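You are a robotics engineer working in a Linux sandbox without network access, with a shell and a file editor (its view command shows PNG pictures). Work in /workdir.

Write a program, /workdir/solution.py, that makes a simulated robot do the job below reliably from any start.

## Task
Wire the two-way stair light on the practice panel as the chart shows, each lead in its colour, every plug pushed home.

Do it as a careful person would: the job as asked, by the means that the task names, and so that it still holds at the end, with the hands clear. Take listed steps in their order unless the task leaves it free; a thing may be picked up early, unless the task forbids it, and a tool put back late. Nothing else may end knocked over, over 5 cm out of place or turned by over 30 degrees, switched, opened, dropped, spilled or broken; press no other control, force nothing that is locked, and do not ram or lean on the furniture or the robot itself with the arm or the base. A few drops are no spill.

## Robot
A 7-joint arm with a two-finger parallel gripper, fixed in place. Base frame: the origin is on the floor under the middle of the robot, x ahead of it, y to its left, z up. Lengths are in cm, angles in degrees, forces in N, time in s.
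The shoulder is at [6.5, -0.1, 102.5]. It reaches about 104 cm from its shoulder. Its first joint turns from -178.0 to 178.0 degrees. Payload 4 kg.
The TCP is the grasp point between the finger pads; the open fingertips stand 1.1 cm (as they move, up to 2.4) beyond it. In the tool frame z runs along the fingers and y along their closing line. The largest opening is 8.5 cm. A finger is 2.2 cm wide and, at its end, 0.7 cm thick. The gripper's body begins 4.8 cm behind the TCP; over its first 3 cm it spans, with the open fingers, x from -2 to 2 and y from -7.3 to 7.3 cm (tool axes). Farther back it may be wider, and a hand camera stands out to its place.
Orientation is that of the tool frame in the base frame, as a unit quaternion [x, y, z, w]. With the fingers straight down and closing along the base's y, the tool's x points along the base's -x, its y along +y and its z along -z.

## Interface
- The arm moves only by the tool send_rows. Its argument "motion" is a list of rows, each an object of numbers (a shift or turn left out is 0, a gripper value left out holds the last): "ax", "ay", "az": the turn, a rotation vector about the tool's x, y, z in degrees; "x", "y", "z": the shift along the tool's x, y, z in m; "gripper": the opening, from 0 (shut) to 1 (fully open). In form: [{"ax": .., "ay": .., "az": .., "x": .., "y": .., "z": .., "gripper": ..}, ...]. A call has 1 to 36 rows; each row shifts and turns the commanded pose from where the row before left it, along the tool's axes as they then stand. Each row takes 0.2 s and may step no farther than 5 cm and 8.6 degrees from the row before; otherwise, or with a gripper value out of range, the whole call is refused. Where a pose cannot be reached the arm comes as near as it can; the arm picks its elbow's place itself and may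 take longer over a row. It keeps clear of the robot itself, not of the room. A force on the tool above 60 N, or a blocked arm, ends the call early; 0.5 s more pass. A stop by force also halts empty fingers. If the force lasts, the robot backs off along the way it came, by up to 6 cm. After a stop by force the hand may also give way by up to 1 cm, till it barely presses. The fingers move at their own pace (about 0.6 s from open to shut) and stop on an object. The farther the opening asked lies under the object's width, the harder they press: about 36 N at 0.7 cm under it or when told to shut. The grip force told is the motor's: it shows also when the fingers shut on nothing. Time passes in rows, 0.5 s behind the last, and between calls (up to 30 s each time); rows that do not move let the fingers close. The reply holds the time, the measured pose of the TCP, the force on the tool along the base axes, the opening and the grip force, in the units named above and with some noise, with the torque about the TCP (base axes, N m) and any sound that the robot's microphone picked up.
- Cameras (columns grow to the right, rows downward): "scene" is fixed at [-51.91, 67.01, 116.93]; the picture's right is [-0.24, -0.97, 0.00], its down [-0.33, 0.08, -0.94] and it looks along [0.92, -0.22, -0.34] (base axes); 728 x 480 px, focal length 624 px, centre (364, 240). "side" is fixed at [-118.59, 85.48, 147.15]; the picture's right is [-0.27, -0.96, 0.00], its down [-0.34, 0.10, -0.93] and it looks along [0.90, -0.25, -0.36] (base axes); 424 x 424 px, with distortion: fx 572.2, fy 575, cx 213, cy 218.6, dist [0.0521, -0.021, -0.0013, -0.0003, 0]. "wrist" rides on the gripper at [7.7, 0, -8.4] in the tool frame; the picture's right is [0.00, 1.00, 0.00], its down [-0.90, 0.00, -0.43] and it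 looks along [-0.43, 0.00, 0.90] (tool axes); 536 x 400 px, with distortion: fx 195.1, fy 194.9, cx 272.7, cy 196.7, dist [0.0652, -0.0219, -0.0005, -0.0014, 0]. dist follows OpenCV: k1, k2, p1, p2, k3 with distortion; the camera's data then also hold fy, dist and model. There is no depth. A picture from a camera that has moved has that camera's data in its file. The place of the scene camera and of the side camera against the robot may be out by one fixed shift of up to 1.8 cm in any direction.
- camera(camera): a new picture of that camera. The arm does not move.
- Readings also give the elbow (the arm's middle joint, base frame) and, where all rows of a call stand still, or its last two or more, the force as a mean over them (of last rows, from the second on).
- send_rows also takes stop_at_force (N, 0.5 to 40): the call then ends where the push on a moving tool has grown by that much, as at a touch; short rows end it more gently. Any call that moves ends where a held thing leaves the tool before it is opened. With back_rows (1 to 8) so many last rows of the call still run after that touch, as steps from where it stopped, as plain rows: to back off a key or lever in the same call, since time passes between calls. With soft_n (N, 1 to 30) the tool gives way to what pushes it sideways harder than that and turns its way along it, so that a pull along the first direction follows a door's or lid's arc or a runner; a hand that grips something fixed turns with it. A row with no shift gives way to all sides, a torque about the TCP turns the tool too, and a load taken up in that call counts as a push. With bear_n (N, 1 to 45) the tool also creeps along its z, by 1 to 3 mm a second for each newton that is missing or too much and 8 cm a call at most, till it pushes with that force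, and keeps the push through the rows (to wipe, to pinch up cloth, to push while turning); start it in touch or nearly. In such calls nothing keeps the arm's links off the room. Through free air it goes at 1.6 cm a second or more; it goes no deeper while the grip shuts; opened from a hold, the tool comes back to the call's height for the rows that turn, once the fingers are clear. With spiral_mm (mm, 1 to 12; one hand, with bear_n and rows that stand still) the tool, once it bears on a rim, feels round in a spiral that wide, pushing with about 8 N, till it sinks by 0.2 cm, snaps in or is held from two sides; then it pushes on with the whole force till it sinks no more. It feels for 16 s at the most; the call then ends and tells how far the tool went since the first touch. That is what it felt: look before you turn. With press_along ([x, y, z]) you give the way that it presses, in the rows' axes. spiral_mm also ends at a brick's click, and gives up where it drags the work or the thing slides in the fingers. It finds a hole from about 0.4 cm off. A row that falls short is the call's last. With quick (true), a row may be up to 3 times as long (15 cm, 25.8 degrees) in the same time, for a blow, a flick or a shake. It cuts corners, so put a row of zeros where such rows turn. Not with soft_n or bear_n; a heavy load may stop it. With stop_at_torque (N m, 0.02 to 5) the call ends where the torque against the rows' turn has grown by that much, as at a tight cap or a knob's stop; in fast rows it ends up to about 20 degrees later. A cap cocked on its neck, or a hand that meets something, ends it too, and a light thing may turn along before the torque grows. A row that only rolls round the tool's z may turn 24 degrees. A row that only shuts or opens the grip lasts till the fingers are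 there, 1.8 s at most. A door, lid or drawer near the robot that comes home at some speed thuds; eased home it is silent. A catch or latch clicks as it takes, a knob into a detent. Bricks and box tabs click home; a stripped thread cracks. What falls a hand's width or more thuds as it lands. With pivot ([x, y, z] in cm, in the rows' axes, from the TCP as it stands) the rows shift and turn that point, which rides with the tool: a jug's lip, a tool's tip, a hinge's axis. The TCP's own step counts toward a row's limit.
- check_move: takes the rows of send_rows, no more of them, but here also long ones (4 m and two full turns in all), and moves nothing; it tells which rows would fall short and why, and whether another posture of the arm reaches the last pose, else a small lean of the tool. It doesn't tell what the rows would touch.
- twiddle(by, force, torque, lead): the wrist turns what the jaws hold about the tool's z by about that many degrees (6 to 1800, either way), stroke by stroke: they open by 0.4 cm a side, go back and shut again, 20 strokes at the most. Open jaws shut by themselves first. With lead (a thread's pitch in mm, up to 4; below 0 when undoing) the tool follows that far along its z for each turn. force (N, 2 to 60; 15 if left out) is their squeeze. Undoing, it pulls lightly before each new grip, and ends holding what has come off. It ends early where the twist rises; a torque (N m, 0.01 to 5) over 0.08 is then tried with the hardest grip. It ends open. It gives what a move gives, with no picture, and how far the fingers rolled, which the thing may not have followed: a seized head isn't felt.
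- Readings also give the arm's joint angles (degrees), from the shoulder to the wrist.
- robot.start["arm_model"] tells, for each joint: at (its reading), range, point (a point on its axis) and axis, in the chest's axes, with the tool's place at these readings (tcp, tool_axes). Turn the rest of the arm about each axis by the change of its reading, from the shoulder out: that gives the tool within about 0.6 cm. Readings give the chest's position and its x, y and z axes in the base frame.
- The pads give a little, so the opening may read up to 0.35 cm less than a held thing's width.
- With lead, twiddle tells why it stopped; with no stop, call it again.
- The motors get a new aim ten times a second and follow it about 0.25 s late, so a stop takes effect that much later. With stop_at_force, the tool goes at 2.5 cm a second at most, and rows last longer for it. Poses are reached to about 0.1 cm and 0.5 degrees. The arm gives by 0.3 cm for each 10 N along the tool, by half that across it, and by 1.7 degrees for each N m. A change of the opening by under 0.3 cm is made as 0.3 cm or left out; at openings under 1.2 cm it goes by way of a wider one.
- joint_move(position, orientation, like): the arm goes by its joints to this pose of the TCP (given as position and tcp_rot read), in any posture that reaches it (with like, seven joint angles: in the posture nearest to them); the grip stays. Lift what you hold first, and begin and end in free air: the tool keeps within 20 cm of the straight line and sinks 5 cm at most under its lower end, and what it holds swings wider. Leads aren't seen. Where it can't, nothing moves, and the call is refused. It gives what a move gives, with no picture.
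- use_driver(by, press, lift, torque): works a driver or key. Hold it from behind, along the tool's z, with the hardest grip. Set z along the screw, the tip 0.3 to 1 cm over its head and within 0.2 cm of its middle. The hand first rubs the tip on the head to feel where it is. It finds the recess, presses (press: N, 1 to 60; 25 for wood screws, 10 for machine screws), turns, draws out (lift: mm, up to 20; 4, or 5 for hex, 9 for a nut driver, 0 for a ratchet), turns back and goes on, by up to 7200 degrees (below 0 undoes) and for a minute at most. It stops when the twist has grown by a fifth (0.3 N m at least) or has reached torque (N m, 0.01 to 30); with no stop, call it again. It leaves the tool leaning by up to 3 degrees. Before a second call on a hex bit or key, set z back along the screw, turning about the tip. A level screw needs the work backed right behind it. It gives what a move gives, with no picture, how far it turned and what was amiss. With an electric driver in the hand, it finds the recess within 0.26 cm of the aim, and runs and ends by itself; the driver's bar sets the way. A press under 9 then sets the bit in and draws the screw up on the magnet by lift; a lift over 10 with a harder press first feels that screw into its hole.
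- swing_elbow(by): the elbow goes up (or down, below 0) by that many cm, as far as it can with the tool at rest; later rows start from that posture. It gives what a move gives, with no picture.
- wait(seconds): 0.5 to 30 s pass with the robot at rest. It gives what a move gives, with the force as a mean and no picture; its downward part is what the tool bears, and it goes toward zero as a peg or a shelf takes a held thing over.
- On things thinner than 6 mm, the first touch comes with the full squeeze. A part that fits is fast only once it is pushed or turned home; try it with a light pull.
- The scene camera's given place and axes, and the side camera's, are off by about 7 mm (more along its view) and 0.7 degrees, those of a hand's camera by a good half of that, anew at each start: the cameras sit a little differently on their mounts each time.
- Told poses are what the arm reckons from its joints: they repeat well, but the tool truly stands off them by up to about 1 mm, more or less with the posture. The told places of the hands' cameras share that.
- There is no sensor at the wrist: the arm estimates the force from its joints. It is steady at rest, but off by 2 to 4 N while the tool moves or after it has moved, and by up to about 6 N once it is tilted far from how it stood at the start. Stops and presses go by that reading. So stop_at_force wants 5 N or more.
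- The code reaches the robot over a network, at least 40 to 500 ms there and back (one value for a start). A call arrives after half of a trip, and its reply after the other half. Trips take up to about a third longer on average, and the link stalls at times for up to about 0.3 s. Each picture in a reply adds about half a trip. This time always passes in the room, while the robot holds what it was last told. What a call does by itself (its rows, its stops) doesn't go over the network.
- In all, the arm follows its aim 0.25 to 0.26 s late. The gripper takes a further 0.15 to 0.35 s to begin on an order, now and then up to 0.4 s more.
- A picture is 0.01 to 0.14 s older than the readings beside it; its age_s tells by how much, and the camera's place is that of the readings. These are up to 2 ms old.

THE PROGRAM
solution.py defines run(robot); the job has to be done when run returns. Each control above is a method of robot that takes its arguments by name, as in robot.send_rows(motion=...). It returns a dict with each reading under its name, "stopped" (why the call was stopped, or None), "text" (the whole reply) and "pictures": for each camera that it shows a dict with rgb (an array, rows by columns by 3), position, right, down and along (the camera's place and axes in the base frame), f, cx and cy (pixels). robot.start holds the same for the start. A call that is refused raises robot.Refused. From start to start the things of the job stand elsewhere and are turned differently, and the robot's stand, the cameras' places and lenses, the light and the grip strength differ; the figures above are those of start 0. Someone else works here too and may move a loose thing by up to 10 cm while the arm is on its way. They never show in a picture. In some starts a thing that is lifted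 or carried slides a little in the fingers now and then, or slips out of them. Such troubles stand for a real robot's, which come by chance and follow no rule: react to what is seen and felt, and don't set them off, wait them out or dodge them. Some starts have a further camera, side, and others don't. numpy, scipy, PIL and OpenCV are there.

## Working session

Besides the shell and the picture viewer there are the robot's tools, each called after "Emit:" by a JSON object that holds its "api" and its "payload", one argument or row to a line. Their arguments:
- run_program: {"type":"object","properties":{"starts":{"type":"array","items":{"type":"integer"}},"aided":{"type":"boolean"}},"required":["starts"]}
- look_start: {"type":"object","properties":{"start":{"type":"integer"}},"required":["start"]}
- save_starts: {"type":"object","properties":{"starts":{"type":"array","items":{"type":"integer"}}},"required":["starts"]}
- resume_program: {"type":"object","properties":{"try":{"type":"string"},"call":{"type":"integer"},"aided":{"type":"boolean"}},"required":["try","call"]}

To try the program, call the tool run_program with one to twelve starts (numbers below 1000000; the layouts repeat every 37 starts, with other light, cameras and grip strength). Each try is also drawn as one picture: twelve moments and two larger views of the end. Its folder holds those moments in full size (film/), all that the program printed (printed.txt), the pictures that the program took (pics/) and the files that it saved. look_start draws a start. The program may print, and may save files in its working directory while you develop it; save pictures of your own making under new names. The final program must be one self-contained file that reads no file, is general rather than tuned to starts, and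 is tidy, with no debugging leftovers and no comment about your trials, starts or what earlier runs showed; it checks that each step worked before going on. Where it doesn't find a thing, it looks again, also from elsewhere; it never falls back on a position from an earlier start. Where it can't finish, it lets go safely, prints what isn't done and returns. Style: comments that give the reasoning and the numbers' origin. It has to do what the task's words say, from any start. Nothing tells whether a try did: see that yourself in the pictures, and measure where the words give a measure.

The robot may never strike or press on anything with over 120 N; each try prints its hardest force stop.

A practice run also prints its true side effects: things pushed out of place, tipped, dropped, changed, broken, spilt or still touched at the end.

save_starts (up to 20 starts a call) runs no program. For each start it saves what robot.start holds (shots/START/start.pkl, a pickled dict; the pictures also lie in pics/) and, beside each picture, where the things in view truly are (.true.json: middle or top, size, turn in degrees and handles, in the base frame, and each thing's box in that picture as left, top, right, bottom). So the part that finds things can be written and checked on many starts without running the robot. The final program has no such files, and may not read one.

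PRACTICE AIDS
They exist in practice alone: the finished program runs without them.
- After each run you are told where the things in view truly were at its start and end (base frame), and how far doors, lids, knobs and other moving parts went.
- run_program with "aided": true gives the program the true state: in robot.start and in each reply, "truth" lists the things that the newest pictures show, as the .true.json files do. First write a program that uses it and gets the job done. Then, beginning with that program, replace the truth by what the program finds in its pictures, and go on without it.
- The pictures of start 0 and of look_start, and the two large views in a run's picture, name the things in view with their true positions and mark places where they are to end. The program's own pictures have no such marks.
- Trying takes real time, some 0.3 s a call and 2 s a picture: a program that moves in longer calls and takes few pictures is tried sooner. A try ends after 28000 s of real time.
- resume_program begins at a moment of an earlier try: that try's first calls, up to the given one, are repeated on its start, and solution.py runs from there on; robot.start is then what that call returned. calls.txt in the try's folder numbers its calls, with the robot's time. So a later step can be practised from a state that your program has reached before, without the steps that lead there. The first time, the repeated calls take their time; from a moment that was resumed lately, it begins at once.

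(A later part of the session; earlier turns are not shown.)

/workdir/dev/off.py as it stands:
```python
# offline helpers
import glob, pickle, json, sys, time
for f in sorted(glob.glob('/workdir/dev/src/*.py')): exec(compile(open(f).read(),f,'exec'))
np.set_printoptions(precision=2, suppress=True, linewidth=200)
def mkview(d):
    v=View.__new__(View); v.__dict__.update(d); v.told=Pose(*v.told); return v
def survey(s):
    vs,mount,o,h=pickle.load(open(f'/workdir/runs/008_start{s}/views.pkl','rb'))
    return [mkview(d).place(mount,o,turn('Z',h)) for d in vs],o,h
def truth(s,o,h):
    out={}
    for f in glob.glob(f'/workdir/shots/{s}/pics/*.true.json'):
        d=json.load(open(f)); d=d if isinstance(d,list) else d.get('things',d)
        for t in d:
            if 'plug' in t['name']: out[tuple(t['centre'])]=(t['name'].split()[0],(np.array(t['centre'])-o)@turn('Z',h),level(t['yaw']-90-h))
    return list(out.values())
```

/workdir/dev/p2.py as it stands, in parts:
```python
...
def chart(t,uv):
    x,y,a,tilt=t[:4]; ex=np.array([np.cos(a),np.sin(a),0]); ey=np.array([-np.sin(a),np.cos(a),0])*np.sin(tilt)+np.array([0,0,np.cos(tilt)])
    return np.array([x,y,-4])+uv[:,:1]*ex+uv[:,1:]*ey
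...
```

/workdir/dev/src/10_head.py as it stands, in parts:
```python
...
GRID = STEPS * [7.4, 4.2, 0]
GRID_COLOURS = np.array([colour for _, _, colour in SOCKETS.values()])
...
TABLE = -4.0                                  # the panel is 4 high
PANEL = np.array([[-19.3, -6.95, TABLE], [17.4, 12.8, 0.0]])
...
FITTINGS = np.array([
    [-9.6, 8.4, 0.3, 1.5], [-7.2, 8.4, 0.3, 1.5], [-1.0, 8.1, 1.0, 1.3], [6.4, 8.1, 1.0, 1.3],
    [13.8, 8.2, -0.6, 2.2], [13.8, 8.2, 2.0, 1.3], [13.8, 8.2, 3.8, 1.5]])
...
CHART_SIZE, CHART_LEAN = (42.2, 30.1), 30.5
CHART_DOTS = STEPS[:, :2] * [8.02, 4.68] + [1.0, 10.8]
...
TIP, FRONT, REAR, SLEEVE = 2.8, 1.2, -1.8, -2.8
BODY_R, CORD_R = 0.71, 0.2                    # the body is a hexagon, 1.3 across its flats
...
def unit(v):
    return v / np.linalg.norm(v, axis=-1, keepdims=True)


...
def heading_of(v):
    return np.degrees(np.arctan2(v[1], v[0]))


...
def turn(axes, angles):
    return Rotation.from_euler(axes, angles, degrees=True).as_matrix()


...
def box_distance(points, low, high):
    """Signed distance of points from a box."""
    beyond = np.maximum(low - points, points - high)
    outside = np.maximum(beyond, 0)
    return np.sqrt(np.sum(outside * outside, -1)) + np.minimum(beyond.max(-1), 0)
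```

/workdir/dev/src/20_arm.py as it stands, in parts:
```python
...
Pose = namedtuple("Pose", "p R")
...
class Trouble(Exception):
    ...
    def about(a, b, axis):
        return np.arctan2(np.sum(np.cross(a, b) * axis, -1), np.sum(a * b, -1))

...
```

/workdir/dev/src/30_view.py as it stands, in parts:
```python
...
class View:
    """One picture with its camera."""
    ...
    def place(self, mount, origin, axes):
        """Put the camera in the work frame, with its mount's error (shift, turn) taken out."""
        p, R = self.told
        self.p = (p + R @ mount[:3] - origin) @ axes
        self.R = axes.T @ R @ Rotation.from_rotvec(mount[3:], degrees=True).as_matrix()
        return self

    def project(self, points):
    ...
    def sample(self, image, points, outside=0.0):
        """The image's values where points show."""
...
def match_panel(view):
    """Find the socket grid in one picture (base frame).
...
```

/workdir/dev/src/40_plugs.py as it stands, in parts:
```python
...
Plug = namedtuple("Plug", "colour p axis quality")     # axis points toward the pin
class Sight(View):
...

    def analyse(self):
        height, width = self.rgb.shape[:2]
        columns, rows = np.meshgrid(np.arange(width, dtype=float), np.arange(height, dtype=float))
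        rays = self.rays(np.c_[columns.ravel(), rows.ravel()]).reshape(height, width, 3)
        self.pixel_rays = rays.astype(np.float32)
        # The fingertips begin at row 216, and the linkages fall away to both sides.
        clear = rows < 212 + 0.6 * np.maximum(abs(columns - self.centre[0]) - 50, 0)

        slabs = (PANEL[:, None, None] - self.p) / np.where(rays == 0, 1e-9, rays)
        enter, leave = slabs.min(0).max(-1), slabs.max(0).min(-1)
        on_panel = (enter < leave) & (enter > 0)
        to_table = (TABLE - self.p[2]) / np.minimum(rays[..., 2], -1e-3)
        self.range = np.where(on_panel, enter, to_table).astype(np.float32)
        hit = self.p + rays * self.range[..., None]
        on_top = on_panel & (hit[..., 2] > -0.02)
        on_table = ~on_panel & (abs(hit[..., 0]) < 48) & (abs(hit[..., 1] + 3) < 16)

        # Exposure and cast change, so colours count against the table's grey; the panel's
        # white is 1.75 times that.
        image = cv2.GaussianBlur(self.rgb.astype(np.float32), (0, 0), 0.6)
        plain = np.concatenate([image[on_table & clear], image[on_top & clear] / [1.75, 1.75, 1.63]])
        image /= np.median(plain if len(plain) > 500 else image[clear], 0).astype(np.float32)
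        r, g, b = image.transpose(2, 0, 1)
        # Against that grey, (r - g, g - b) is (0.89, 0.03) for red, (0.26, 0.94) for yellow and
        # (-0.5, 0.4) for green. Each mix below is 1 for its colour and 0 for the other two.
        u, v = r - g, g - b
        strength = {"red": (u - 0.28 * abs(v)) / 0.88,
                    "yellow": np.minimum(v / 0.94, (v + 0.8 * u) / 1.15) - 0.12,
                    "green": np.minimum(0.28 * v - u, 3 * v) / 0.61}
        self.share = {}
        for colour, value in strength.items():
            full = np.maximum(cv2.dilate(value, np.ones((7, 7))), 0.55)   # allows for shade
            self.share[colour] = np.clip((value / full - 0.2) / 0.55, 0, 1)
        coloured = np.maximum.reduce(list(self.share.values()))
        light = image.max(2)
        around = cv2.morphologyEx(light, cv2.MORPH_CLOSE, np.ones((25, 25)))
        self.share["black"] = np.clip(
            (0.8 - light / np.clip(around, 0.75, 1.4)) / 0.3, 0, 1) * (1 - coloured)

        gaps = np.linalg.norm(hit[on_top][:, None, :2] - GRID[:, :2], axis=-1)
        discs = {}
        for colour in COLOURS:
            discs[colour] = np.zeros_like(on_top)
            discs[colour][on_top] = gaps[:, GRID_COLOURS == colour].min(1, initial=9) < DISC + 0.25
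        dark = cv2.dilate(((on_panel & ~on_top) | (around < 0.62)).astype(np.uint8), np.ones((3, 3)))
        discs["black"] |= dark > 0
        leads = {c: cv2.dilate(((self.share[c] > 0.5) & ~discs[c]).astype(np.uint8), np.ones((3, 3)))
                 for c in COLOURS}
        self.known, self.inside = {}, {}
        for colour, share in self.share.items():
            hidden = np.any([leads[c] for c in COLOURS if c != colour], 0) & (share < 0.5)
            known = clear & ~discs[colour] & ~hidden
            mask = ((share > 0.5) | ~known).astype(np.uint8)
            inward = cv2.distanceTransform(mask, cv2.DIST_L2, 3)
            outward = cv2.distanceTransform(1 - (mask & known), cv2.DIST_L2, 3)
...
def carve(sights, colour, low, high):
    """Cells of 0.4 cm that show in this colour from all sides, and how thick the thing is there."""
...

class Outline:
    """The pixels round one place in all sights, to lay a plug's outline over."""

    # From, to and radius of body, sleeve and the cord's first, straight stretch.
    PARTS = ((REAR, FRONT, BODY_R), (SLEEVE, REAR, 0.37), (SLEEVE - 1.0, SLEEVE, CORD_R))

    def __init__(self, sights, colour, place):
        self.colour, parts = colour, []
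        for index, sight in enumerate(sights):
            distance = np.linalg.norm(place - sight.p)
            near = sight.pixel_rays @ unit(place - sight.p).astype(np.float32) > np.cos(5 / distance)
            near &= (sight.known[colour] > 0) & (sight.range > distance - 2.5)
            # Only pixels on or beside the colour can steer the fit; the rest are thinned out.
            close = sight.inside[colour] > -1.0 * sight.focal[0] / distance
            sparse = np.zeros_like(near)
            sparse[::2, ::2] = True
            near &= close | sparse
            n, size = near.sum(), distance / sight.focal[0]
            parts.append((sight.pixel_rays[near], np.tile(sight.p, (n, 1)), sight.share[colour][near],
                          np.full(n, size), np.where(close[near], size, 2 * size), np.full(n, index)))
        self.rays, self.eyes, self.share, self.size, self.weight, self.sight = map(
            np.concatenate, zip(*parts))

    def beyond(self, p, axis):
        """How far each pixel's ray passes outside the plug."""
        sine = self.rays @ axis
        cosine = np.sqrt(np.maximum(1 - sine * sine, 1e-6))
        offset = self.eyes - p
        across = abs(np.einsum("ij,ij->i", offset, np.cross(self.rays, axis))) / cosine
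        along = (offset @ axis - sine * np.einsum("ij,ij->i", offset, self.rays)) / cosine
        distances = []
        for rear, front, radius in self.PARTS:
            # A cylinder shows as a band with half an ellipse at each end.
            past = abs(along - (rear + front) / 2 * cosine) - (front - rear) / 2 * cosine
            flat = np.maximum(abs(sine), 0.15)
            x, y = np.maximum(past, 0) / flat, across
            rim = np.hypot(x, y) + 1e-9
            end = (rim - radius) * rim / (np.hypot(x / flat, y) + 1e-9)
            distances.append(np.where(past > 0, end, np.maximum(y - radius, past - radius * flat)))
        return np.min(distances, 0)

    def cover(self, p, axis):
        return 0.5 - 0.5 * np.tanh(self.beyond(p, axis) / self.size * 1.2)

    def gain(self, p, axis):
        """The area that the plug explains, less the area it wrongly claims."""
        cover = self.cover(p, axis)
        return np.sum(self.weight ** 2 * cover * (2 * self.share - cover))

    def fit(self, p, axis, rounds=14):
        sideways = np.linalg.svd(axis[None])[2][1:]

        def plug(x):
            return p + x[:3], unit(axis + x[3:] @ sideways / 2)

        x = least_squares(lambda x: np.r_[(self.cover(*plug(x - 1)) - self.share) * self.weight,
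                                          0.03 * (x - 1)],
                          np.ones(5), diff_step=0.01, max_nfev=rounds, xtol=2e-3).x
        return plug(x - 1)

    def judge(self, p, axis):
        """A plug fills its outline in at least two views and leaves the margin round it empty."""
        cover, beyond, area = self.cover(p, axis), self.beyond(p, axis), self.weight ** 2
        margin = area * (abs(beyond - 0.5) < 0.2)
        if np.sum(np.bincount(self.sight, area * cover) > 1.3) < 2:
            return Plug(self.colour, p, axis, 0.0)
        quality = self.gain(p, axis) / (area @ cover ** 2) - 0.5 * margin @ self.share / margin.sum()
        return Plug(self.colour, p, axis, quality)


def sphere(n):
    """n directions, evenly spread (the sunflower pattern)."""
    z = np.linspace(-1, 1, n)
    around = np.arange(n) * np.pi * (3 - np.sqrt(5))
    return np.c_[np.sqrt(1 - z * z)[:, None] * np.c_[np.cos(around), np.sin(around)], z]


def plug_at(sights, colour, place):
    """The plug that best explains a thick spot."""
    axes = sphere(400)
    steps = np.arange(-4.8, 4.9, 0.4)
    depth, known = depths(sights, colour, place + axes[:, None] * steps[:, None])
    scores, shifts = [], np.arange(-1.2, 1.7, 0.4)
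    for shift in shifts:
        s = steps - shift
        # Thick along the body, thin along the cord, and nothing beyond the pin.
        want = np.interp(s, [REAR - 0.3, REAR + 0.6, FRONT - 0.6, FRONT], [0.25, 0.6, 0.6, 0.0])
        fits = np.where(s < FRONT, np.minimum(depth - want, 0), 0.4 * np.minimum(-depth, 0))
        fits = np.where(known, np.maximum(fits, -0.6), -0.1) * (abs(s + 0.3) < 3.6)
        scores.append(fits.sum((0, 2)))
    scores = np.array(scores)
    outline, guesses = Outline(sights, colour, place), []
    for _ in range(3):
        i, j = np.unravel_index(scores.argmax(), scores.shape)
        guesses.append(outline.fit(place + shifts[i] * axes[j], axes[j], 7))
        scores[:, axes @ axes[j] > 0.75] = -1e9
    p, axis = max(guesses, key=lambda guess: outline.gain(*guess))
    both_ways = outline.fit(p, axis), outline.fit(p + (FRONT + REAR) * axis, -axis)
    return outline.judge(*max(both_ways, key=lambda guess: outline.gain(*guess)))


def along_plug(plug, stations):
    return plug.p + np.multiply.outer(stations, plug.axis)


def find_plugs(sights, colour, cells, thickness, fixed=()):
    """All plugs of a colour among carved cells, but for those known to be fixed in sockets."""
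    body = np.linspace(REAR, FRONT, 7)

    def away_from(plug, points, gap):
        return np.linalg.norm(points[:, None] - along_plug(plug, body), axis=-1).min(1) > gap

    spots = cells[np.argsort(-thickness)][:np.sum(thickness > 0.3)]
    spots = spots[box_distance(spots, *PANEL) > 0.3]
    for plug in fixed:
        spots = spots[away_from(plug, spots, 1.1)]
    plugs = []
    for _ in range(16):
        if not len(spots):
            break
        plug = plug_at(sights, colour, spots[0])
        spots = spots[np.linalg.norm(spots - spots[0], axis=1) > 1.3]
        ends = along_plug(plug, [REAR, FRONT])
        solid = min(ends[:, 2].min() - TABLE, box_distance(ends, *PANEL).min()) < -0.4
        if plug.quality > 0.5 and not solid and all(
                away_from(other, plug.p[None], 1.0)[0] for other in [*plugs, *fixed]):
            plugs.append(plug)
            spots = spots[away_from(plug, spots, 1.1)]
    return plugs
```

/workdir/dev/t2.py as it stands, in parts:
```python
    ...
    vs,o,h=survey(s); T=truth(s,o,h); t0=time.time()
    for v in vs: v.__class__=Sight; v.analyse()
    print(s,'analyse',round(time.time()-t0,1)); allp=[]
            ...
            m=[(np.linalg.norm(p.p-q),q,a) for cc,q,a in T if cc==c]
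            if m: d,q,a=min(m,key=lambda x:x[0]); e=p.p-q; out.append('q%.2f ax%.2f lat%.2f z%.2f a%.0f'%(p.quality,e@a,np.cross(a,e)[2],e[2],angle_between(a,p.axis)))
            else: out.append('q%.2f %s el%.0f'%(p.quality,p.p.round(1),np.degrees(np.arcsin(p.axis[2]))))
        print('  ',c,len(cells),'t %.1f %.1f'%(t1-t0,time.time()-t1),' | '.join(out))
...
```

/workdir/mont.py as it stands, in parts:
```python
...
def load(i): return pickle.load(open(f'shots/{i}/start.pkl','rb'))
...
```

View /workdir/v/a.png

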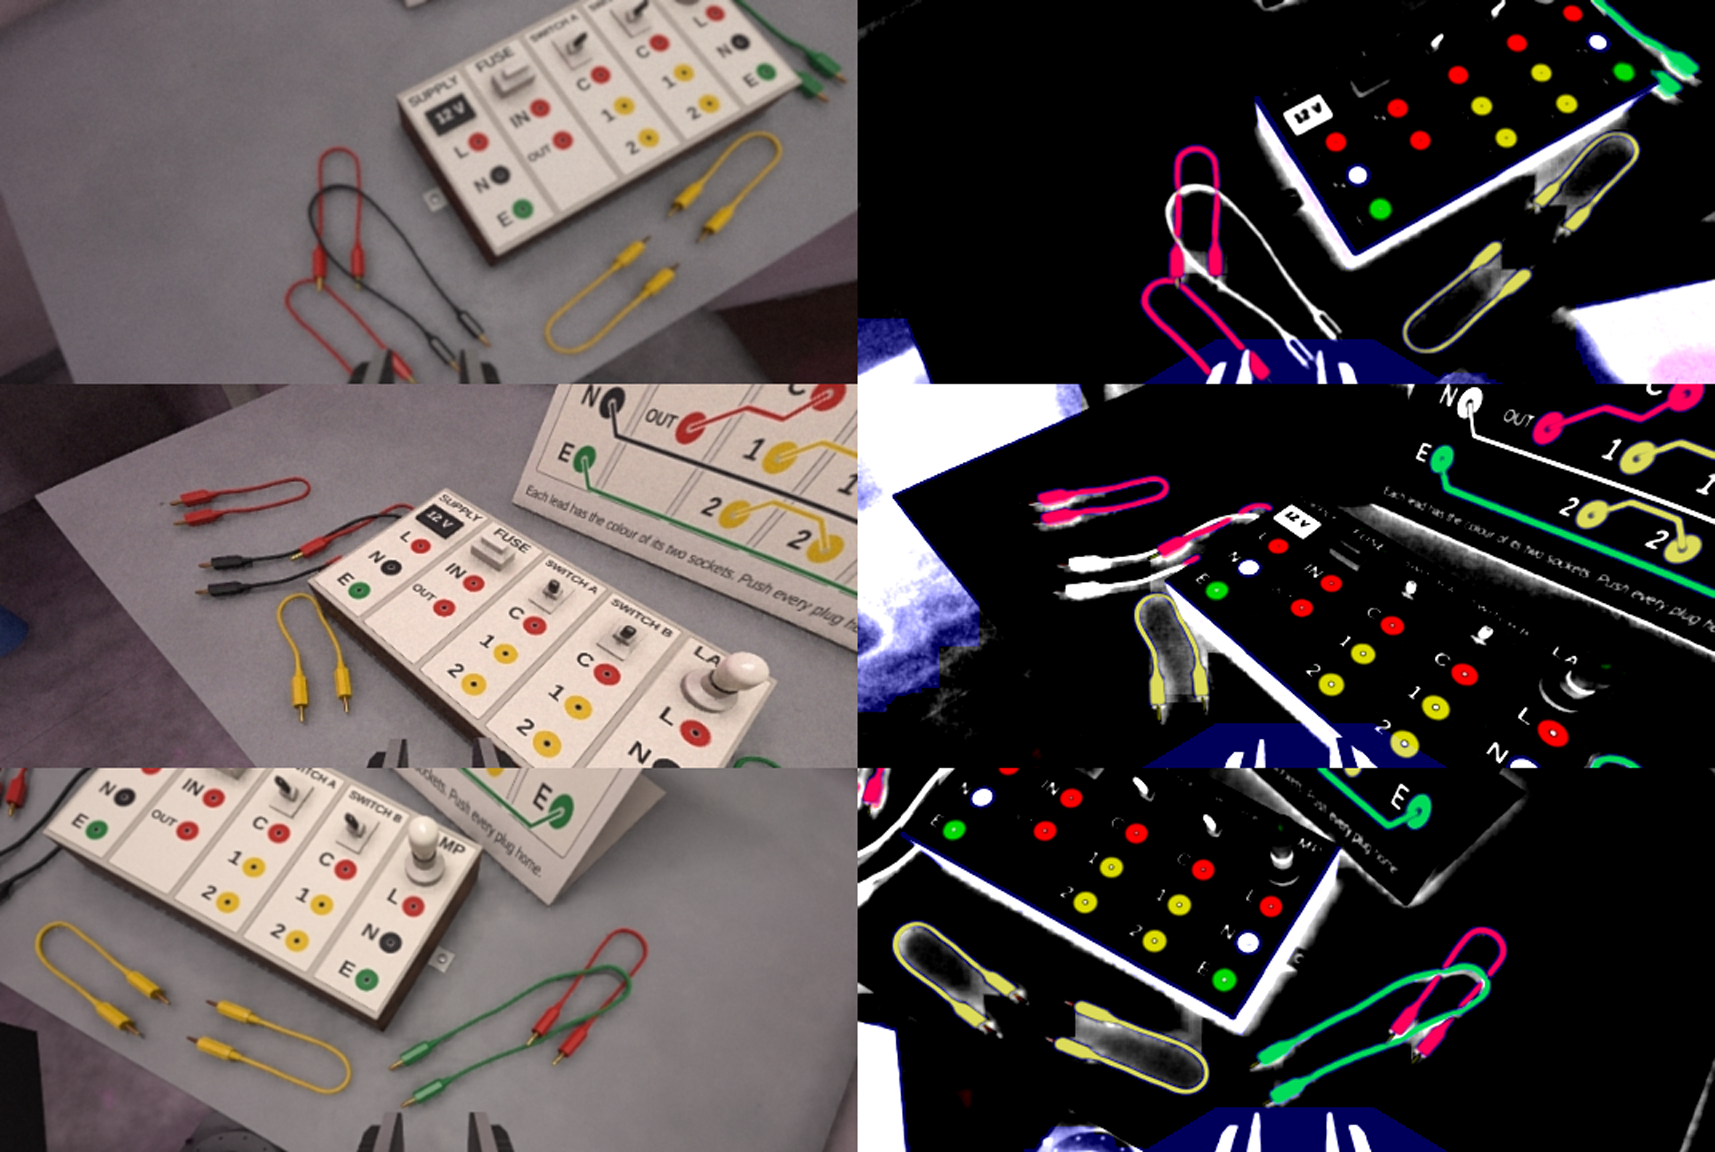

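```bash
cd /workdir/dev; cat >> src/30_view.py <<'EOF'
def chart_pose(x, y, heading):
    """The middle of the chart's foot, and its axes: to the right, up the sheet, out of it."""
    return Pose(np.array([x, y, TABLE]), turn("ZX", [heading, 90 - CHART_LEAN]))


def find_chart(views):
    """Slide and turn the chart behind the panel till its coloured dots fall on their colours."""
    places = np.mgrid[-24:24:0.7, 8:36:0.7].reshape(2, -1).T
    feet = np.c_[places, np.full(len(places), TABLE)]
    headings = np.arange(-36, 37, 2)
    scores = np.zeros((len(headings), len(places)))
    for view in views:
        r, g, b = cv2.GaussianBlur(view.rgb.astype(np.float32), (0, 0), 1.5).transpose(2, 0, 1)
        for colour, tint in (("red", r - g), ("yellow", g - b), ("green", 2 * (g - r))):
            tint = np.clip(tint / (r + g + b + 30), 0, 0.15)
            dots = CHART_DOTS[GRID_COLOURS == colour]
            for score, heading in zip(scores, headings):
                offsets = dots @ chart_pose(0, 0, heading).R[:, :2].T
                score += view.sample(tint, feet + offsets[:, None]).sum(0)
    i, j = np.unravel_index(scores.argmax(), scores.shape)
    return chart_pose(*places[j], headings[i])


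def chart_distance(chart, points):
    """Distance from the chart, taken as solid behind its sheet to cover its prop."""
    half, height = CHART_SIZE[0] / 2, CHART_SIZE[1]
    return box_distance((points - chart.p) @ chart.R, [-half, -8, -14], [half, height, 0])


def solid_distance(points):
    """Distance from the table and the panel."""
    return np.minimum(points[..., 2] - TABLE, box_distance(points, *PANEL))


def fitting_distance(points):
    return np.min(np.linalg.norm(points[..., None, :] - FITTINGS[:, :3], axis=-1) - FITTINGS[:, 3], -1)


EOF
python - <<'EOF'
import re
s=open('src/30_view.py').read().replace("x[9]\n\n\n\n\ndef","x[9]\n\n\ndef"); open('src/30_view.py','w').write(s)
s=open('src/40_plugs.py').read()
def rep(a,b):
    global s
    assert s.count(a)==1,(s.count(a),a); s=s.replace(a,b)
rep("def analyse(self):","def analyse(self, chart):")
rep('''        on_table = ~on_panel & (abs(hit[..., 0]) < 48) & (abs(hit[..., 1] + 3) < 16)
''','''        eye, slopes = (self.p - chart.p) @ chart.R, rays @ chart.R
        sheet = eye - slopes * eye[2] / np.minimum(slopes[..., 2:], -1e-3)
        on_chart = ~on_panel & (abs(sheet[..., 0]) < CHART_SIZE[0] / 2) & (sheet[..., 1] > 0)
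        clear &= ~on_chart
        on_table = ~on_panel & (abs(hit[..., 0]) < 48) & (abs(hit[..., 1] + 3) < 16)
''')
a=s.index("        u, v = r - g, g - b"); b=s.index("        gaps = np.linalg.norm(hit")
s=s[:a]+'''        u, v = r - g, g - b - 0.1 * on_top.astype(np.float32)
        strength = {"red": (u - 0.28 * abs(v)) / 0.88,
                    "yellow": np.minimum(v / 0.94, (v + 0.8 * u) / 1.15),
                    "green": np.minimum(0.28 * v - u, 3 * v + 0.2) / 0.61}
        self.share = {}
        for colour, value in strength.items():
            full = np.maximum(cv2.dilate(value, np.ones((7, 7))), 0.65)   # allows for shade
            self.share[colour] = np.clip((value / full - 0.15) / 0.65, 0, 1)
        coloured = np.maximum.reduce(list(self.share.values()))
        # Brass is a faint yellow, (0.15, 0.25).
        self.brass = np.clip(np.minimum(v / 0.15 - 0.2, u / 0.05 + 0.3), 0, 1) * np.clip(
            1.6 - 2 * cv2.dilate(self.share["yellow"], np.ones((3, 3))), 0, 1)
        # Black plastic is 0.35 of the grey, shadows are 0.55 or more. The closing fills the
        # glint on a plug's upper face.
        around = cv2.morphologyEx(image.min(2), cv2.MORPH_CLOSE, np.ones((25, 25)))
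        limit = 0.75 * np.clip(around, 0.8, np.where(on_top, 1.6, 1.0)).astype(np.float32)
        black = np.clip((limit - image.max(2)) / (limit - 0.4), 0, 1)
        self.share["black"] = cv2.morphologyEx(
            black * np.clip(1 - 3 * coloured, 0, 1), cv2.MORPH_CLOSE,
            cv2.getStructuringElement(cv2.MORPH_ELLIPSE, (5, 5)))

'''+s[b:]
rep('''        dark = cv2.dilate(((on_panel & ~on_top) | (around < 0.62)).astype(np.uint8), np.ones((3, 3)))
        discs["black"] |= dark > 0
''','''        # Dark by themselves: the panel's sides, its row of fittings, and the floor.
        dark = (on_panel & (~on_top | (hit[..., 1] > 5.8))) | (around < 0.6)
        discs["black"] |= cv2.dilate(dark.astype(np.uint8), np.ones((5, 5))) > 0
''')
a=s.index("class Outline"); b=s.index("def sphere")
s=s[:a]+'''class Outline:
    """The pixels round one place in all sights, to lay a plug's outline over."""

    # From, to and radius of body, sleeve, the cord's first straight stretch, and pin.
    PARTS = ((REAR, FRONT, BODY_R), (SLEEVE, REAR, 0.4), (SLEEVE - 1.0, SLEEVE, CORD_R),
             (FRONT, TIP, 0.2))

    def __init__(self, sights, colour, place):
        self.colour, parts = colour, []
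        for index, sight in enumerate(sights):
            distance = np.linalg.norm(place - sight.p)
            size = distance / sight.focal[0]
            near = sight.pixel_rays @ unit(place - sight.p).astype(np.float32) > np.cos(5 / distance)
            near &= (sight.known[colour] > 0) & (sight.range > distance - 2.5)
            # Only pixels on or beside the plug can steer the fit; the rest are thinned out.
            close = (sight.inside[colour] * size > -0.5) | (sight.brass > 0.2)
            sparse = np.zeros_like(near)
            sparse[::2, ::2] = True
            near &= close | sparse
            n = near.sum()
            parts.append((sight.pixel_rays[near], np.tile(sight.p, (n, 1)),
                          np.c_[sight.share[colour][near], sight.brass[near]], np.full(n, size),
                          np.where(close[near], size, 2 * size), np.full(n, index)))
        self.rays, self.eyes, self.shown, self.size, self.side, self.sight = map(
            np.concatenate, zip(*parts))
        self.eyes -= self.rays * np.sum((self.eyes - place) * self.rays, 1, keepdims=True)
        self.moments = np.cross(self.eyes, self.rays)

    def beyond(self, p, axis):
        """How far each pixel's ray passes outside the plastic and outside the pin."""
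        sine = self.rays @ axis
        cosine = np.sqrt(np.maximum(1 - sine * sine, 1e-6))
        across = abs(self.moments @ axis - self.rays @ np.cross(axis, p)) / cosine
        offset = self.eyes - p
        along = (offset @ axis - sine * np.einsum("ij,ij->i", offset, self.rays)) / cosine
        flat, gaps = np.maximum(abs(sine), 0.15), []
        for rear, front, radius in self.PARTS:
            # A cylinder shows as a band with half an ellipse at each end.
            past = abs(along - (rear + front) / 2 * cosine) - (front - rear) / 2 * cosine
            x = np.maximum(past, 0) / flat
            rim = np.sqrt(x * x + across * across) + 1e-9
            end = (rim - radius) * rim / np.sqrt((x / flat) ** 2 + across * across + 1e-12)
            gaps.append(np.where(past > 0, end, np.maximum(across - radius, past - radius * flat)))
        return np.min(gaps[:3], 0), gaps[3]

    def cover(self, p, axis):
        plastic, pin = (0.5 - 0.5 * np.tanh(gap / self.size) for gap in self.beyond(p, axis))
        return np.c_[plastic, 0.7 * pin * (1 - plastic)]

    def gain(self, p, axis):
        """The area that the plug explains, less the area it wrongly claims."""
        cover = self.cover(p, axis)
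        return self.side ** 2 @ (cover * (2 * self.shown - cover)) @ [1, 3]

    def fit(self, p, axis, rounds=14):
        sideways = np.linalg.svd(axis[None])[2][1:]

        def plug(x):
            return p + x[:3], unit(axis + x[3:] @ sideways / 2)

        def misses(x):
            at, toward = plug(x - 1)
            return np.r_[((self.cover(at, toward) - self.shown) * self.side[:, None]).ravel(),
                         5 * sunk(at, toward), 0.03 * (x - 1)]

        return plug(least_squares(misses, np.ones(5), diff_step=0.01, max_nfev=rounds, xtol=2e-3).x - 1)

    def judge(self, p, axis):
        """A plug fills its outline in at least two views, has a pin, and is bare round about."""
        cover, area = self.cover(p, axis), self.side ** 2
        if np.sum(np.bincount(self.sight, area * cover[:, 0], 1) > 1.3) < 2:
            return Plug(self.colour, p, axis, 0.0)
        filled, pin = (area @ (cover * self.shown) + [0, 0.05]) / (area @ cover ** 2 + [0, 0.2])
        margin = area * (abs(self.beyond(p, axis)[0] - 0.5) < 0.2)
        spill = margin @ self.shown[:, 0] / (margin.sum() + 1e-9)
        self.parts=(filled,pin,spill)
        return Plug(self.colour, p, axis, min(filled, 1) - spill + 0.4 * min(pin, 0.6) - 0.24)


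def sunk(p, axis):
    """How deep a plug's tip, body and sleeve would lie in the table or the panel."""
    points = p[..., None, :] + axis[..., None, :] * np.array([TIP, FRONT, REAR, SLEEVE])[:, None]
    radius = np.array([0.1, 0.6, 0.6, 0.3]) * np.linalg.norm(axis[..., None, :2], axis=-1)
    depth = np.maximum(radius - solid_distance(points), 0)
    # A pin may stand in a socket.
    over = np.linalg.norm(points[..., 0, None, :2] - GRID[:, :2], axis=-1).min(-1) < 0.6
    depth[..., 0] *= ~over
    return depth


'''+s[b:]
rep('''        scores.append(fits.sum((0, 2)))''','''        scores.append(fits.sum((0, 2)) - 3 * np.maximum(
            sunk(place + shift * axes, axes).max(1) - 0.3, 0) * len(sights))''')
rep('''    spots = spots[box_distance(spots, *PANEL) > 0.3]
''','''    spots = spots[(solid_distance(spots) > 0.3) & (fitting_distance(spots) > 0.3)]
''')
rep('''        ends = along_plug(plug, [REAR, FRONT])
        solid = min(ends[:, 2].min() - TABLE, box_distance(ends, *PANEL).min()) < -0.4
        if plug.quality > 0.5 and not solid and all(''','''        if plug.quality > 0.4 and all(''')
rep("    return outline.judge(*max(both_ways, key=lambda guess: outline.gain(*guess)))","    pl=outline.judge(*max(both_ways, key=lambda guess: outline.gain(*guess))); DBG[pl.quality]=getattr(outline,'parts',0); return pl")
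s="DBG={}\n"+s
open('src/40_plugs.py','w').write(s)
EOF
python - <<'EOF'
s=open('/workdir/dev/t2.py').read()
s=s.replace("for v in vs: v.__class__=Sight; v.analyse()","""sc=View(pickle.load(open(f'../shots/{s}/start.pkl','rb'))['pictures']['scene']); m=match_panel(sc); sc.place(np.zeros(6),m.origin,turn('Z',m.heading))
    c0=find_chart([sc]); ch=find_chart(vs); print(c0.p,heading_of(c0.R[:,0]),ch.p,heading_of(ch.R[:,0]),time.time()-t0)
    for v in vs: v.__class__=Sight; v.analyse(ch)""")
s=s.replace("'q%.2f ax","'%s q%.2f ax").replace("%(p.quality,e@a","%(np.array(DBG[p.quality]),p.quality,e@a").replace("'q%.2f %s el%.0f'%(p.quality","'%s q%.2f %s el%.0f'%(np.array(DBG[p.quality]),p.quality")
open('/workdir/dev/t2.py','w').write(s)
EOF
export OMP_NUM_THREADS=1; python t2.py 9 13 > /tmp/a.txt & python t2.py 17 26 > /tmp/b.txt; wait; cat /tmp/a.txt /tmp/b.txt
```

```text
[ 6.1 19.9 -4. ] -15.999999999999995 [ 5.4 18.5 -4. ] -15.999999999999995 0.5622024536132812
9 analyse 1.9
   red 2793 t 0.0 5.0 [0.89 1.45 0.03] q0.86 ax-0.46 lat0.02 z0.01 a0 | [0.89 1.43 0.06] q0.83 ax-0.47 lat0.00 z-0.08 a4 | [0.92 1.18 0.04] q0.88 ax-0.46 lat-0.05 z0.03 a1 | [1.12 0.45 0.22] q0.72 ax0.27 lat-0.03 z-0.19 a173 | [1.11 0.45 0.13] q0.81 ax0.54 lat-0.10 z0.37 a172 | [0.95 1.05 0.03] q0.93 ax-0.47 lat-0.12 z-0.06 a2 | [0.78 0.82 0.04] q0.74 ax2.21 lat-3.71 z3.75 a20 | [0.88 0.16 0.05] q0.65 ax0.42 lat0.06 z2.67 a167 | [0.87 0.35 0.12] q0.65 ax0.12 lat-1.03 z0.90 a68 | [0.94 0.02 0.22] q0.50 ax4.04 lat-0.06 z-0.27 a32
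   yellow 2234 t 0.0 3.0 [0.91 1.06 0.05] q0.86 ax-0.25 lat0.08 z0.14 a2 | [0.91 0.96 0.05] q0.85 ax-0.26 lat-0.06 z0.15 a3 | [0.91 1.07 0.04] q0.87 ax-0.28 lat0.01 z0.12 a1 | [0.91 0.88 0.05] q0.86 ax-0.27 lat-0.07 z0.15 a1 | [0.6  0.17 0.02] q0.40 ax-5.11 lat0.02 z6.28 a29
   green 1346 t 0.0 6.7 [0.91 0.68 0.03] q0.88 [21.4 -7.4 -3.3] el0 | [0.93 0.87 0.04] q0.90 [ 24.4 -10.1  -3.3] el-2 | [0.73 0.43 0.09] q0.57 [ 22.1 -10.6  -0.7] el-32 | [0.76 0.18 0.11] q0.48 [31.6  1.8 -1.3] el55 | [0.8  0.19 0.16] q0.48 [23.4 -9.9 -1.9] el-49
   black 1128 t 0.0 6.3 [1.08 0.73 0.06] q0.94 [-24.3 -14.9  -2.9] el14 | [1.09 1.08 0.04] q0.96 [-28.4 -13.8  -3.2] el-1
[ 9.6 24.1 -4. ] -6.000000000000001 [ 9.6 23.4 -4. ] -8.000000000000002 0.5796468257904053
13 analyse 1.7
   red 3085 t 0.0 5.9 [0.95 0.96 0.08] q0.88 ax-0.12 lat0.05 z0.22 a2 | [0.91 0.95 0.17] q0.75 ax0.06 lat-0.01 z0.06 a2 | [0.95 1.35 0.07] q0.88 ax-0.25 lat-0.02 z0.08 a4 | [0.92 1.36 0.04] q0.88 ax-0.18 lat0.09 z0.18 a0 | [0.88 1.92 0.04] q0.84 ax-0.49 lat0.06 z0.12 a1 | [0.87 0.75 0.16] q0.71 ax-0.02 lat1.19 z1.05 a59 | [0.89 1.86 0.03] q0.85 ax-0.47 lat0.01 z0.14 a1 | [0.65 0.6  0.08] q0.57 ax3.36 lat1.04 z4.56 a4
   yellow 2041 t 0.0 2.4 [0.93 1.08 0.05] q0.88 ax-0.30 lat0.01 z0.26 a4 | [0.91 1.06 0.04] q0.87 ax-0.31 lat0.03 z0.25 a1 | [0.9  0.99 0.04] q0.86 ax-0.19 lat-0.05 z0.27 a2 | [0.9  0.87 0.04] q0.86 ax-0.24 lat-0.00 z0.29 a1
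   green 756 t 0.0 1.6 [0.94 1.07 0.08] q0.85 [23.  -6.9 -3.3] el1 | [0.97 1.08 0.06] q0.91 [26.9 -6.  -3.3] el-0
   black 791 t 0.0 3.5 [0.99 1.37 0.05] q0.94 [-28.4 -12.1  -3.3] el3 | [0.97 1.37 0.07] q0.90 [-24.6 -11.3  -3.4] el1
[ 6.8 24.8 -4. ] 6.000000000000001 [ 6.1 24.1 -4. ] 4.0 0.7806169986724854
17 analyse 2.0
   red 3125 t 0.0 4.9 [0.98 1.24 0.03] q0.95 ax-0.25 lat-0.02 z0.08 a1 | [0.97 0.87 0.06] q0.91 ax-0.25 lat0.05 z0.22 a2 | [0.97 1.01 0.04] q0.92 ax-0.24 lat-0.01 z0.26 a2 | [0.99 1.06 0.05] q0.94 ax-0.34 lat0.04 z0.17 a1 | [0.98 0.99 0.04] q0.94 ax-0.21 lat0.01 z0.33 a2 | [0.86 0.69 0.16] q0.70 ax-0.25 lat-0.02 z0.08 a1 | [0.86 0.59 0.03] q0.83 ax1.26 lat-1.06 z4.49 a6 | [0.83 0.2  0.21] q0.46 ax0.02 lat-0.54 z2.40 a92 | [0.82 0.08 0.08] q0.52 ax-6.26 lat-0.24 z0.03 a177
   yellow 1705 t 0.0 2.4 [0.91 1.25 0.04] q0.87 ax-0.28 lat-0.00 z0.17 a1 | [0.9  1.06 0.05] q0.85 ax-0.20 lat-0.00 z0.17 a1 | [0.91 0.88 0.04] q0.87 ax-0.34 lat-0.03 z0.30 a2 | [0.91 0.82 0.04] q0.86 ax-0.32 lat-0.04 z0.30 a1
   green 984 t 0.0 4.8 [0.97 1.09 0.03] q0.94 [ 25.1 -13.   -3.3] el-1 | [0.96 0.89 0.06] q0.90 [ 21.2 -14.1  -3.2] el3 | [0.76 0.45 0.09] q0.61 [ 21.9 -13.5   0.3] el2 | [0.73 0.2  0.16] q0.41 [ 19.1 -14.   -0.8] el-29
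   black 1273 t 0.0 6.5 [1.09 0.93 0.03] q0.97 [-28.1 -12.9  -3.4] el1 | [1.08 0.95 0.03] q0.97 [-31.5 -10.6  -3.4] el1 | [1.03 0.65 0.08] q0.92 [-30.6 -10.7  -2.7] el21 | [1.05 0.61 0.06] q0.94 [-27.4 -12.9  -2.7] el21 | [0.75 0.28 0.21] q0.41 [-20.3   6.9  -1.9] el43 | [0.87 0.98 0.13] q0.74 [-29.4 -10.9  -1.6] el-14
[-2.3 23.4 -4. ] -22.000000000000004 [-2.3 20.6 -4. ] -15.999999999999995 0.6090643405914307
26 analyse 1.6
   red 3057 t 0.0 4.5 [0.94 1.19 0.04] q0.90 ax-0.44 lat-0.04 z0.05 a2 | [0.93 1.08 0.02] q0.91 ax-0.29 lat-0.01 z0.05 a2 | [0.89 1.5  0.04] q0.85 ax-0.57 lat-0.03 z0.08 a4 | [0.99 1.21 0.02] q0.97 ax-0.19 lat0.09 z-0.01 a0 | [0.89 1.55 0.04] q0.85 ax-0.60 lat0.00 z0.08 a4 | [0.94 1.05 0.02] q0.93 ax-0.11 lat0.15 z0.05 a7 | [0.91 0.47 0.12] q0.74 ax-0.18 lat-2.56 z2.06 a42 | [0.89 0.95 0.02] q0.87 ax-0.00 lat-0.51 z1.18 a2
   yellow 2136 t 0.0 2.9 [0.9  1.31 0.04] q0.86 ax-0.33 lat-0.01 z0.28 a1 | [0.89 1.39 0.04] q0.85 ax-0.24 lat0.01 z0.36 a1 | [0.88 1.3  0.04] q0.84 ax-0.29 lat0.11 z0.27 a0 | [0.9  1.1  0.05] q0.85 ax-0.26 lat-0.05 z0.24 a2
   green 1413 t 0.0 2.7 [0.93 0.84 0.04] q0.89 [23.6 -9.6 -3.3] el-1 | [0.93 0.57 0.03] q0.89 [ 27.1 -12.1  -3.4] el-1 | [0.78 0.34 0.05] q0.62 [ 24.8 -12.2  -0.9] el-48 | [0.88 0.09 0.17] q0.51 [22.6 -9.3 -1.5] el60
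   black 1040 t 0.0 4.2 [1.07 0.99 0.04] q0.96 [-30.3 -15.   -3.4] el-0 | [1.05 1.14 0.06] q0.94 [-26.4 -14.9  -3.4] el-0 | [0.69 0.09 0.08] q0.41 [-24.  -14.3   2.4] el-38
```

```bash
cd /workdir/dev; python - <<'EOF'
s=open('src/40_plugs.py').read()
def rep(a,b):
    global s
    assert s.count(a)==1,(s.count(a),a); s=s.replace(a,b)
rep('''            full = np.maximum(cv2.dilate(value, np.ones((7, 7))), 0.65)   # allows for shade
            self.share[colour] = np.clip((value / full - 0.15) / 0.65, 0, 1)
''','''            # Weighing the colour against the background's grey that is left makes shade drop out.
            value = np.maximum(value - 0.1, 0)
            grey = np.maximum(image.min(2) - 0.4 * value - 0.03, 0.02) / np.where(on_top, 1.6, 1.0)
            self.share[colour] = np.clip((value / (value + grey) - 0.15) / 0.65, 0, 1, dtype=np.float32)
''')
rep('''        self.brass = np.clip(np.minimum(v / 0.15 - 0.2, u / 0.05 + 0.3), 0, 1) * np.clip(
            1.6 - 2 * cv2.dilate(self.share["yellow"], np.ones((3, 3))), 0, 1)
''','''        # So are the fringes of yellow and, beside red, of green.
        fringe = cv2.dilate(np.maximum(strength["yellow"], strength["green"] + 0.2), np.ones((3, 3)))
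        self.brass = (np.clip(np.minimum(v / 0.15 - 0.2, u / 0.05 + 0.3), 0, 1)
                      * np.clip((0.75 - fringe) / 0.25, 0, 1))
''')
open('src/40_plugs.py','w').write(s)
EOF
export OMP_NUM_THREADS=1; python t2.py 9 > /tmp/a.txt & python t2.py 26 > /tmp/b.txt; wait; cat /tmp/a.txt /tmp/b.txt
cat > t3.py <<'EOF'
from t2 import *
def maps(v,c):
    return (np.dstack([.5*(1-v.known[c]),v.brass,v.share[c]])*255).astype(np.uint8)
def tiles(vs,c,pt,plugs=(),R=5,S=200):
    a=[];b=[]
    for v in vs:
        u=v.project(np.array(pt,float)); r=R*195/np.linalg.norm(v.p-pt)
        if not(0<u[0]<536 and 0<u[1]<260): continue
        k=S/2/r; M=np.array([[k,0,S/2-k*u[0]],[0,k,S/2-k*u[1]]])
        im=cv2.warpAffine(v.rgb[:,:,::-1].copy(),M,(S,S),flags=cv2.INTER_CUBIC)
        for p in plugs:
            q=(v.project(along_plug(p,[SLEEVE,REAR,FRONT,TIP]))*k+M[:,2]).astype(int)
            for j,x in enumerate(q): cv2.circle(im,tuple(map(int,x)),2,(255,0,255) if j==3 else (255,255,0),-1)
        a.append(im); b.append(cv2.warpAffine(maps(v,c),M,(S,S)))
    return np.vstack([np.hstack(a),np.hstack(b)])
def stack(rows):
    w=max(r.shape[1] for r in rows); return np.vstack([np.pad(r,((0,0),(0,w-r.shape[1]),(0,0))) for r in rows])
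if __name__=='__main__':
    vs,o,h=survey(9); ch=find_chart(vs); T=[Plug(c,p,a,1) for c,p,a in truth(9,o,h)]
    for v in vs: v.__class__=Sight; v.analyse(ch)
    r=[p for p in T if p.p[0]>20]
    cv2.imwrite('../v/a.png',stack([tiles(vs,'red',(r[0].p+r[1].p)/2,T),tiles(vs,'yellow',[p for p in T if p.colour=='yellow'][0].p,T,3.5)]))
EOF
python t3.py
```

```text
[ 6.1 19.9 -4. ] -15.999999999999995 [ 5.4 18.5 -4. ] -15.999999999999995 0.5883777141571045
9 analyse 2.1
   red 2304 t 0.0 5.2 [0.98 1.83 0.03] q0.95 ax-0.28 lat0.00 z-0.05 a1 | [1.01 1.3  0.04] q0.96 ax-0.29 lat-0.07 z-0.02 a1 | [0.96 1.77 0.06] q0.90 ax-0.33 lat-0.00 z-0.14 a3 | [1.13 0.05 0.17] q0.61 ax1.65 lat-0.14 z0.80 a158 | [1.18 0.47 0.21] q0.74 ax0.22 lat-0.07 z-0.22 a174 | [1.03 1.89 0.03] q0.97 ax-0.29 lat-0.13 z-0.06 a2 | [1.19 0.5  0.14] q0.82 ax0.52 lat-0.01 z0.19 a173 | [0.82 0.59 0.04] q0.78 ax2.24 lat-3.64 z3.61 a17 | [0.93 0.92 0.06] q0.87 ax1.58 lat0.06 z2.79 a7 | [0.83 1.44 0.09] q0.74 ax0.97 lat1.21 z1.31 a89
   yellow 1713 t 0.0 1.9 [0.96 1.36 0.03] q0.94 ax-0.14 lat0.07 z0.07 a2 | [0.95 1.32 0.02] q0.93 ax-0.13 lat-0.05 z0.05 a4 | [0.93 1.38 0.02] q0.91 ax-0.18 lat-0.00 z0.03 a4 | [0.95 1.3  0.02] q0.93 ax-0.15 lat-0.06 z0.04 a4
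   green 1079 t 0.0 4.6 [0.95 1.52 0.02] q0.93 [21.5 -7.4 -3.4] el1 | [0.98 1.51 0.03] q0.95 [ 24.5 -10.   -3.4] el-1 | [0.73 1.42 0.08] q0.65 [31.6  0.5 -1.2] el28 | [0.84 1.42 0.14] q0.70 [ 23.4 -10.1  -2.1] el-43 | [0.75 0.95 0.08] q0.68 [ 22.  -10.4  -0.5] el-20 | [0.73 0.09 0.07] q0.46 [33.5  2.4 -3. ] el16
   black 1115 t 0.0 7.6 [1.09 0.77 0.07] q0.93 [-24.5 -15.   -3. ] el9 | [1.1  1.06 0.04] q0.96 [-28.6 -13.8  -3.3] el-1
[-2.3 23.4 -4. ] -22.000000000000004 [-2.3 20.6 -4. ] -15.999999999999995 0.5946416854858398
26 analyse 2.2
   red 2697 t 0.0 4.6 [1.   1.79 0.03] q0.97 ax-0.34 lat-0.02 z0.05 a1 | [0.99 1.71 0.02] q0.97 ax-0.21 lat-0.00 z0.03 a0 | [0.96 1.65 0.03] q0.94 ax-0.42 lat-0.01 z0.02 a0 | [0.98 1.64 0.03] q0.95 ax-0.39 lat-0.02 z0.03 a2 | [1.06 1.61 0.02] q0.98 ax-0.14 lat0.07 z-0.03 a1 | [0.99 1.38 0.01] q0.98 ax-0.03 lat0.14 z0.03 a6 | [0.62 0.71 0.02] q0.60 ax0.18 lat-3.89 z6.19 a22
   yellow 1677 t 0.0 2.9 [1.   1.82 0.02] q0.97 ax-0.27 lat-0.01 z0.17 a3 | [0.98 1.85 0.02] q0.96 ax-0.18 lat0.01 z0.23 a4 | [0.95 1.51 0.02] q0.93 ax-0.19 lat0.10 z0.18 a4 | [0.97 1.41 0.02] q0.94 ax-0.15 lat-0.04 z0.13 a4
   green 1094 t 0.0 2.1 [1.   1.4  0.03] q0.97 [23.6 -9.6 -3.4] el-0 | [0.97 1.5  0.02] q0.95 [ 27.  -12.1  -3.4] el0 | [0.79 1.42 0.05] q0.74 [ 24.8 -12.2  -0.9] el-43
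   black 1039 t 0.0 4.9 [1.07 1.16 0.03] q0.97 [-30.2 -15.   -3.3] el4 | [1.05 1.31 0.06] q0.94 [-26.4 -14.9  -3.4] el0 | [0.72 0.13 0.09] q0.44 [-23.5 -13.8   3. ] el40
```

View /workdir/v/a.png

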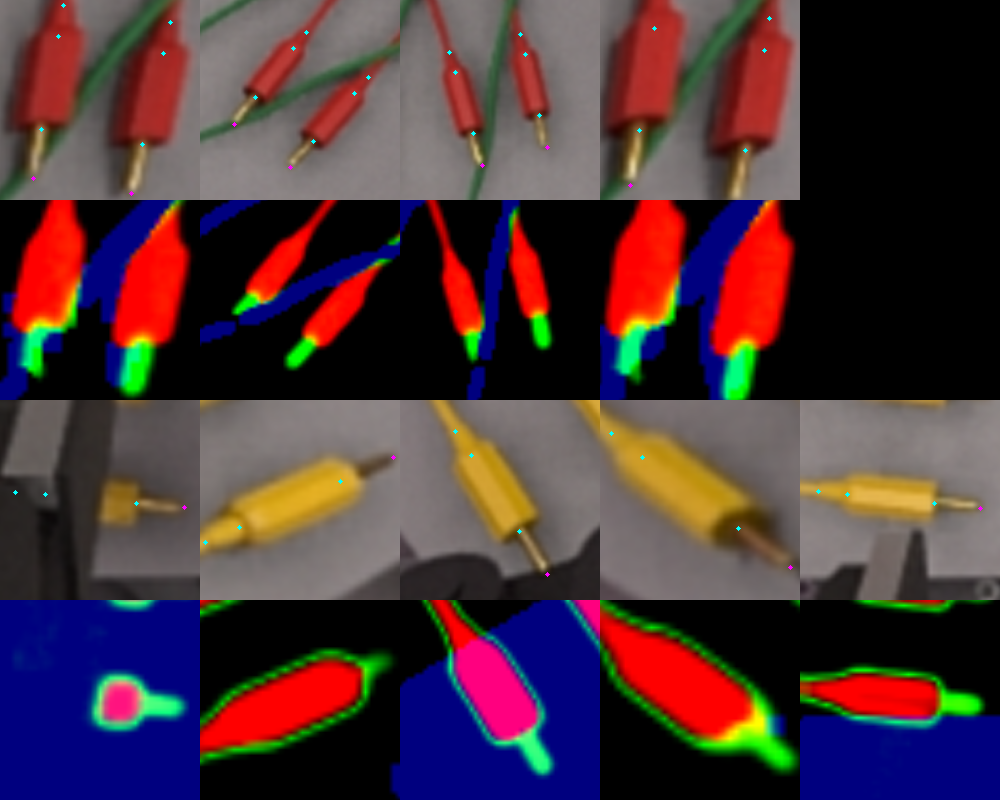

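```bash
cd /workdir/dev; cat > t4.py <<'EOF'
from t3 import *
vs,o,h=survey(9); ch=find_chart(vs); T=[Plug(c,p,a,1) for c,p,a in truth(9,o,h)]
for v in vs: v.__class__=Sight; v.analyse(ch)
cells,th,n=carve(vs,'red',(-55,-26,-3.6),(55,32,4)); pl=find_plugs(vs,'red',cells,th)
for p in pl: print(p.p,p.axis,round(p.quality,2))
for t in T:
    if t.colour=='red': print('T',t.p,t.axis)
EOF
python t4.py
```

```text
[-31.81  -3.74  -3.36] [ 0.53 -0.85  0.01] 0.95
[31.17  1.9  -3.33] [-0.16 -0.99  0.02] 0.96
[-34.83  -4.99  -3.35] [ 0.57 -0.82 -0.05] 0.9
[-47.24  -5.02  -2.41] [-0.42 -0.83  0.36] 0.61
[-49.47  -4.43  -3.23] [-0.9  -0.41  0.11] 0.74
[34.38  1.35 -3.37] [-0.17 -0.98  0.02] 0.97
[-47.99  -5.88  -3.02] [-0.48 -0.88  0.07] 0.82
[27.25 -0.04  0.3 ] [-0.35 -0.91  0.22] 0.78
[31.01  0.03 -0.53] [-0.06 -0.99 -0.09] 0.87
[-33.08  -5.35  -1.9 ] [-0.52 -0.39 -0.76] 0.74
T [-34.64  -5.25  -3.21] [ 0.57 -0.82  0.  ]
T [-31.67  -3.98  -3.31] [ 0.53 -0.85  0.  ]
T [-49.7   -4.47  -3.01] [0.9  0.44 0.  ]
T [-48.28  -6.31  -3.21] [0.56 0.83 0.  ]
T [31.19  1.6  -3.31] [-0.16 -0.99  0.  ]
T [34.45  1.04 -3.31] [-0.21 -0.98  0.  ]
```

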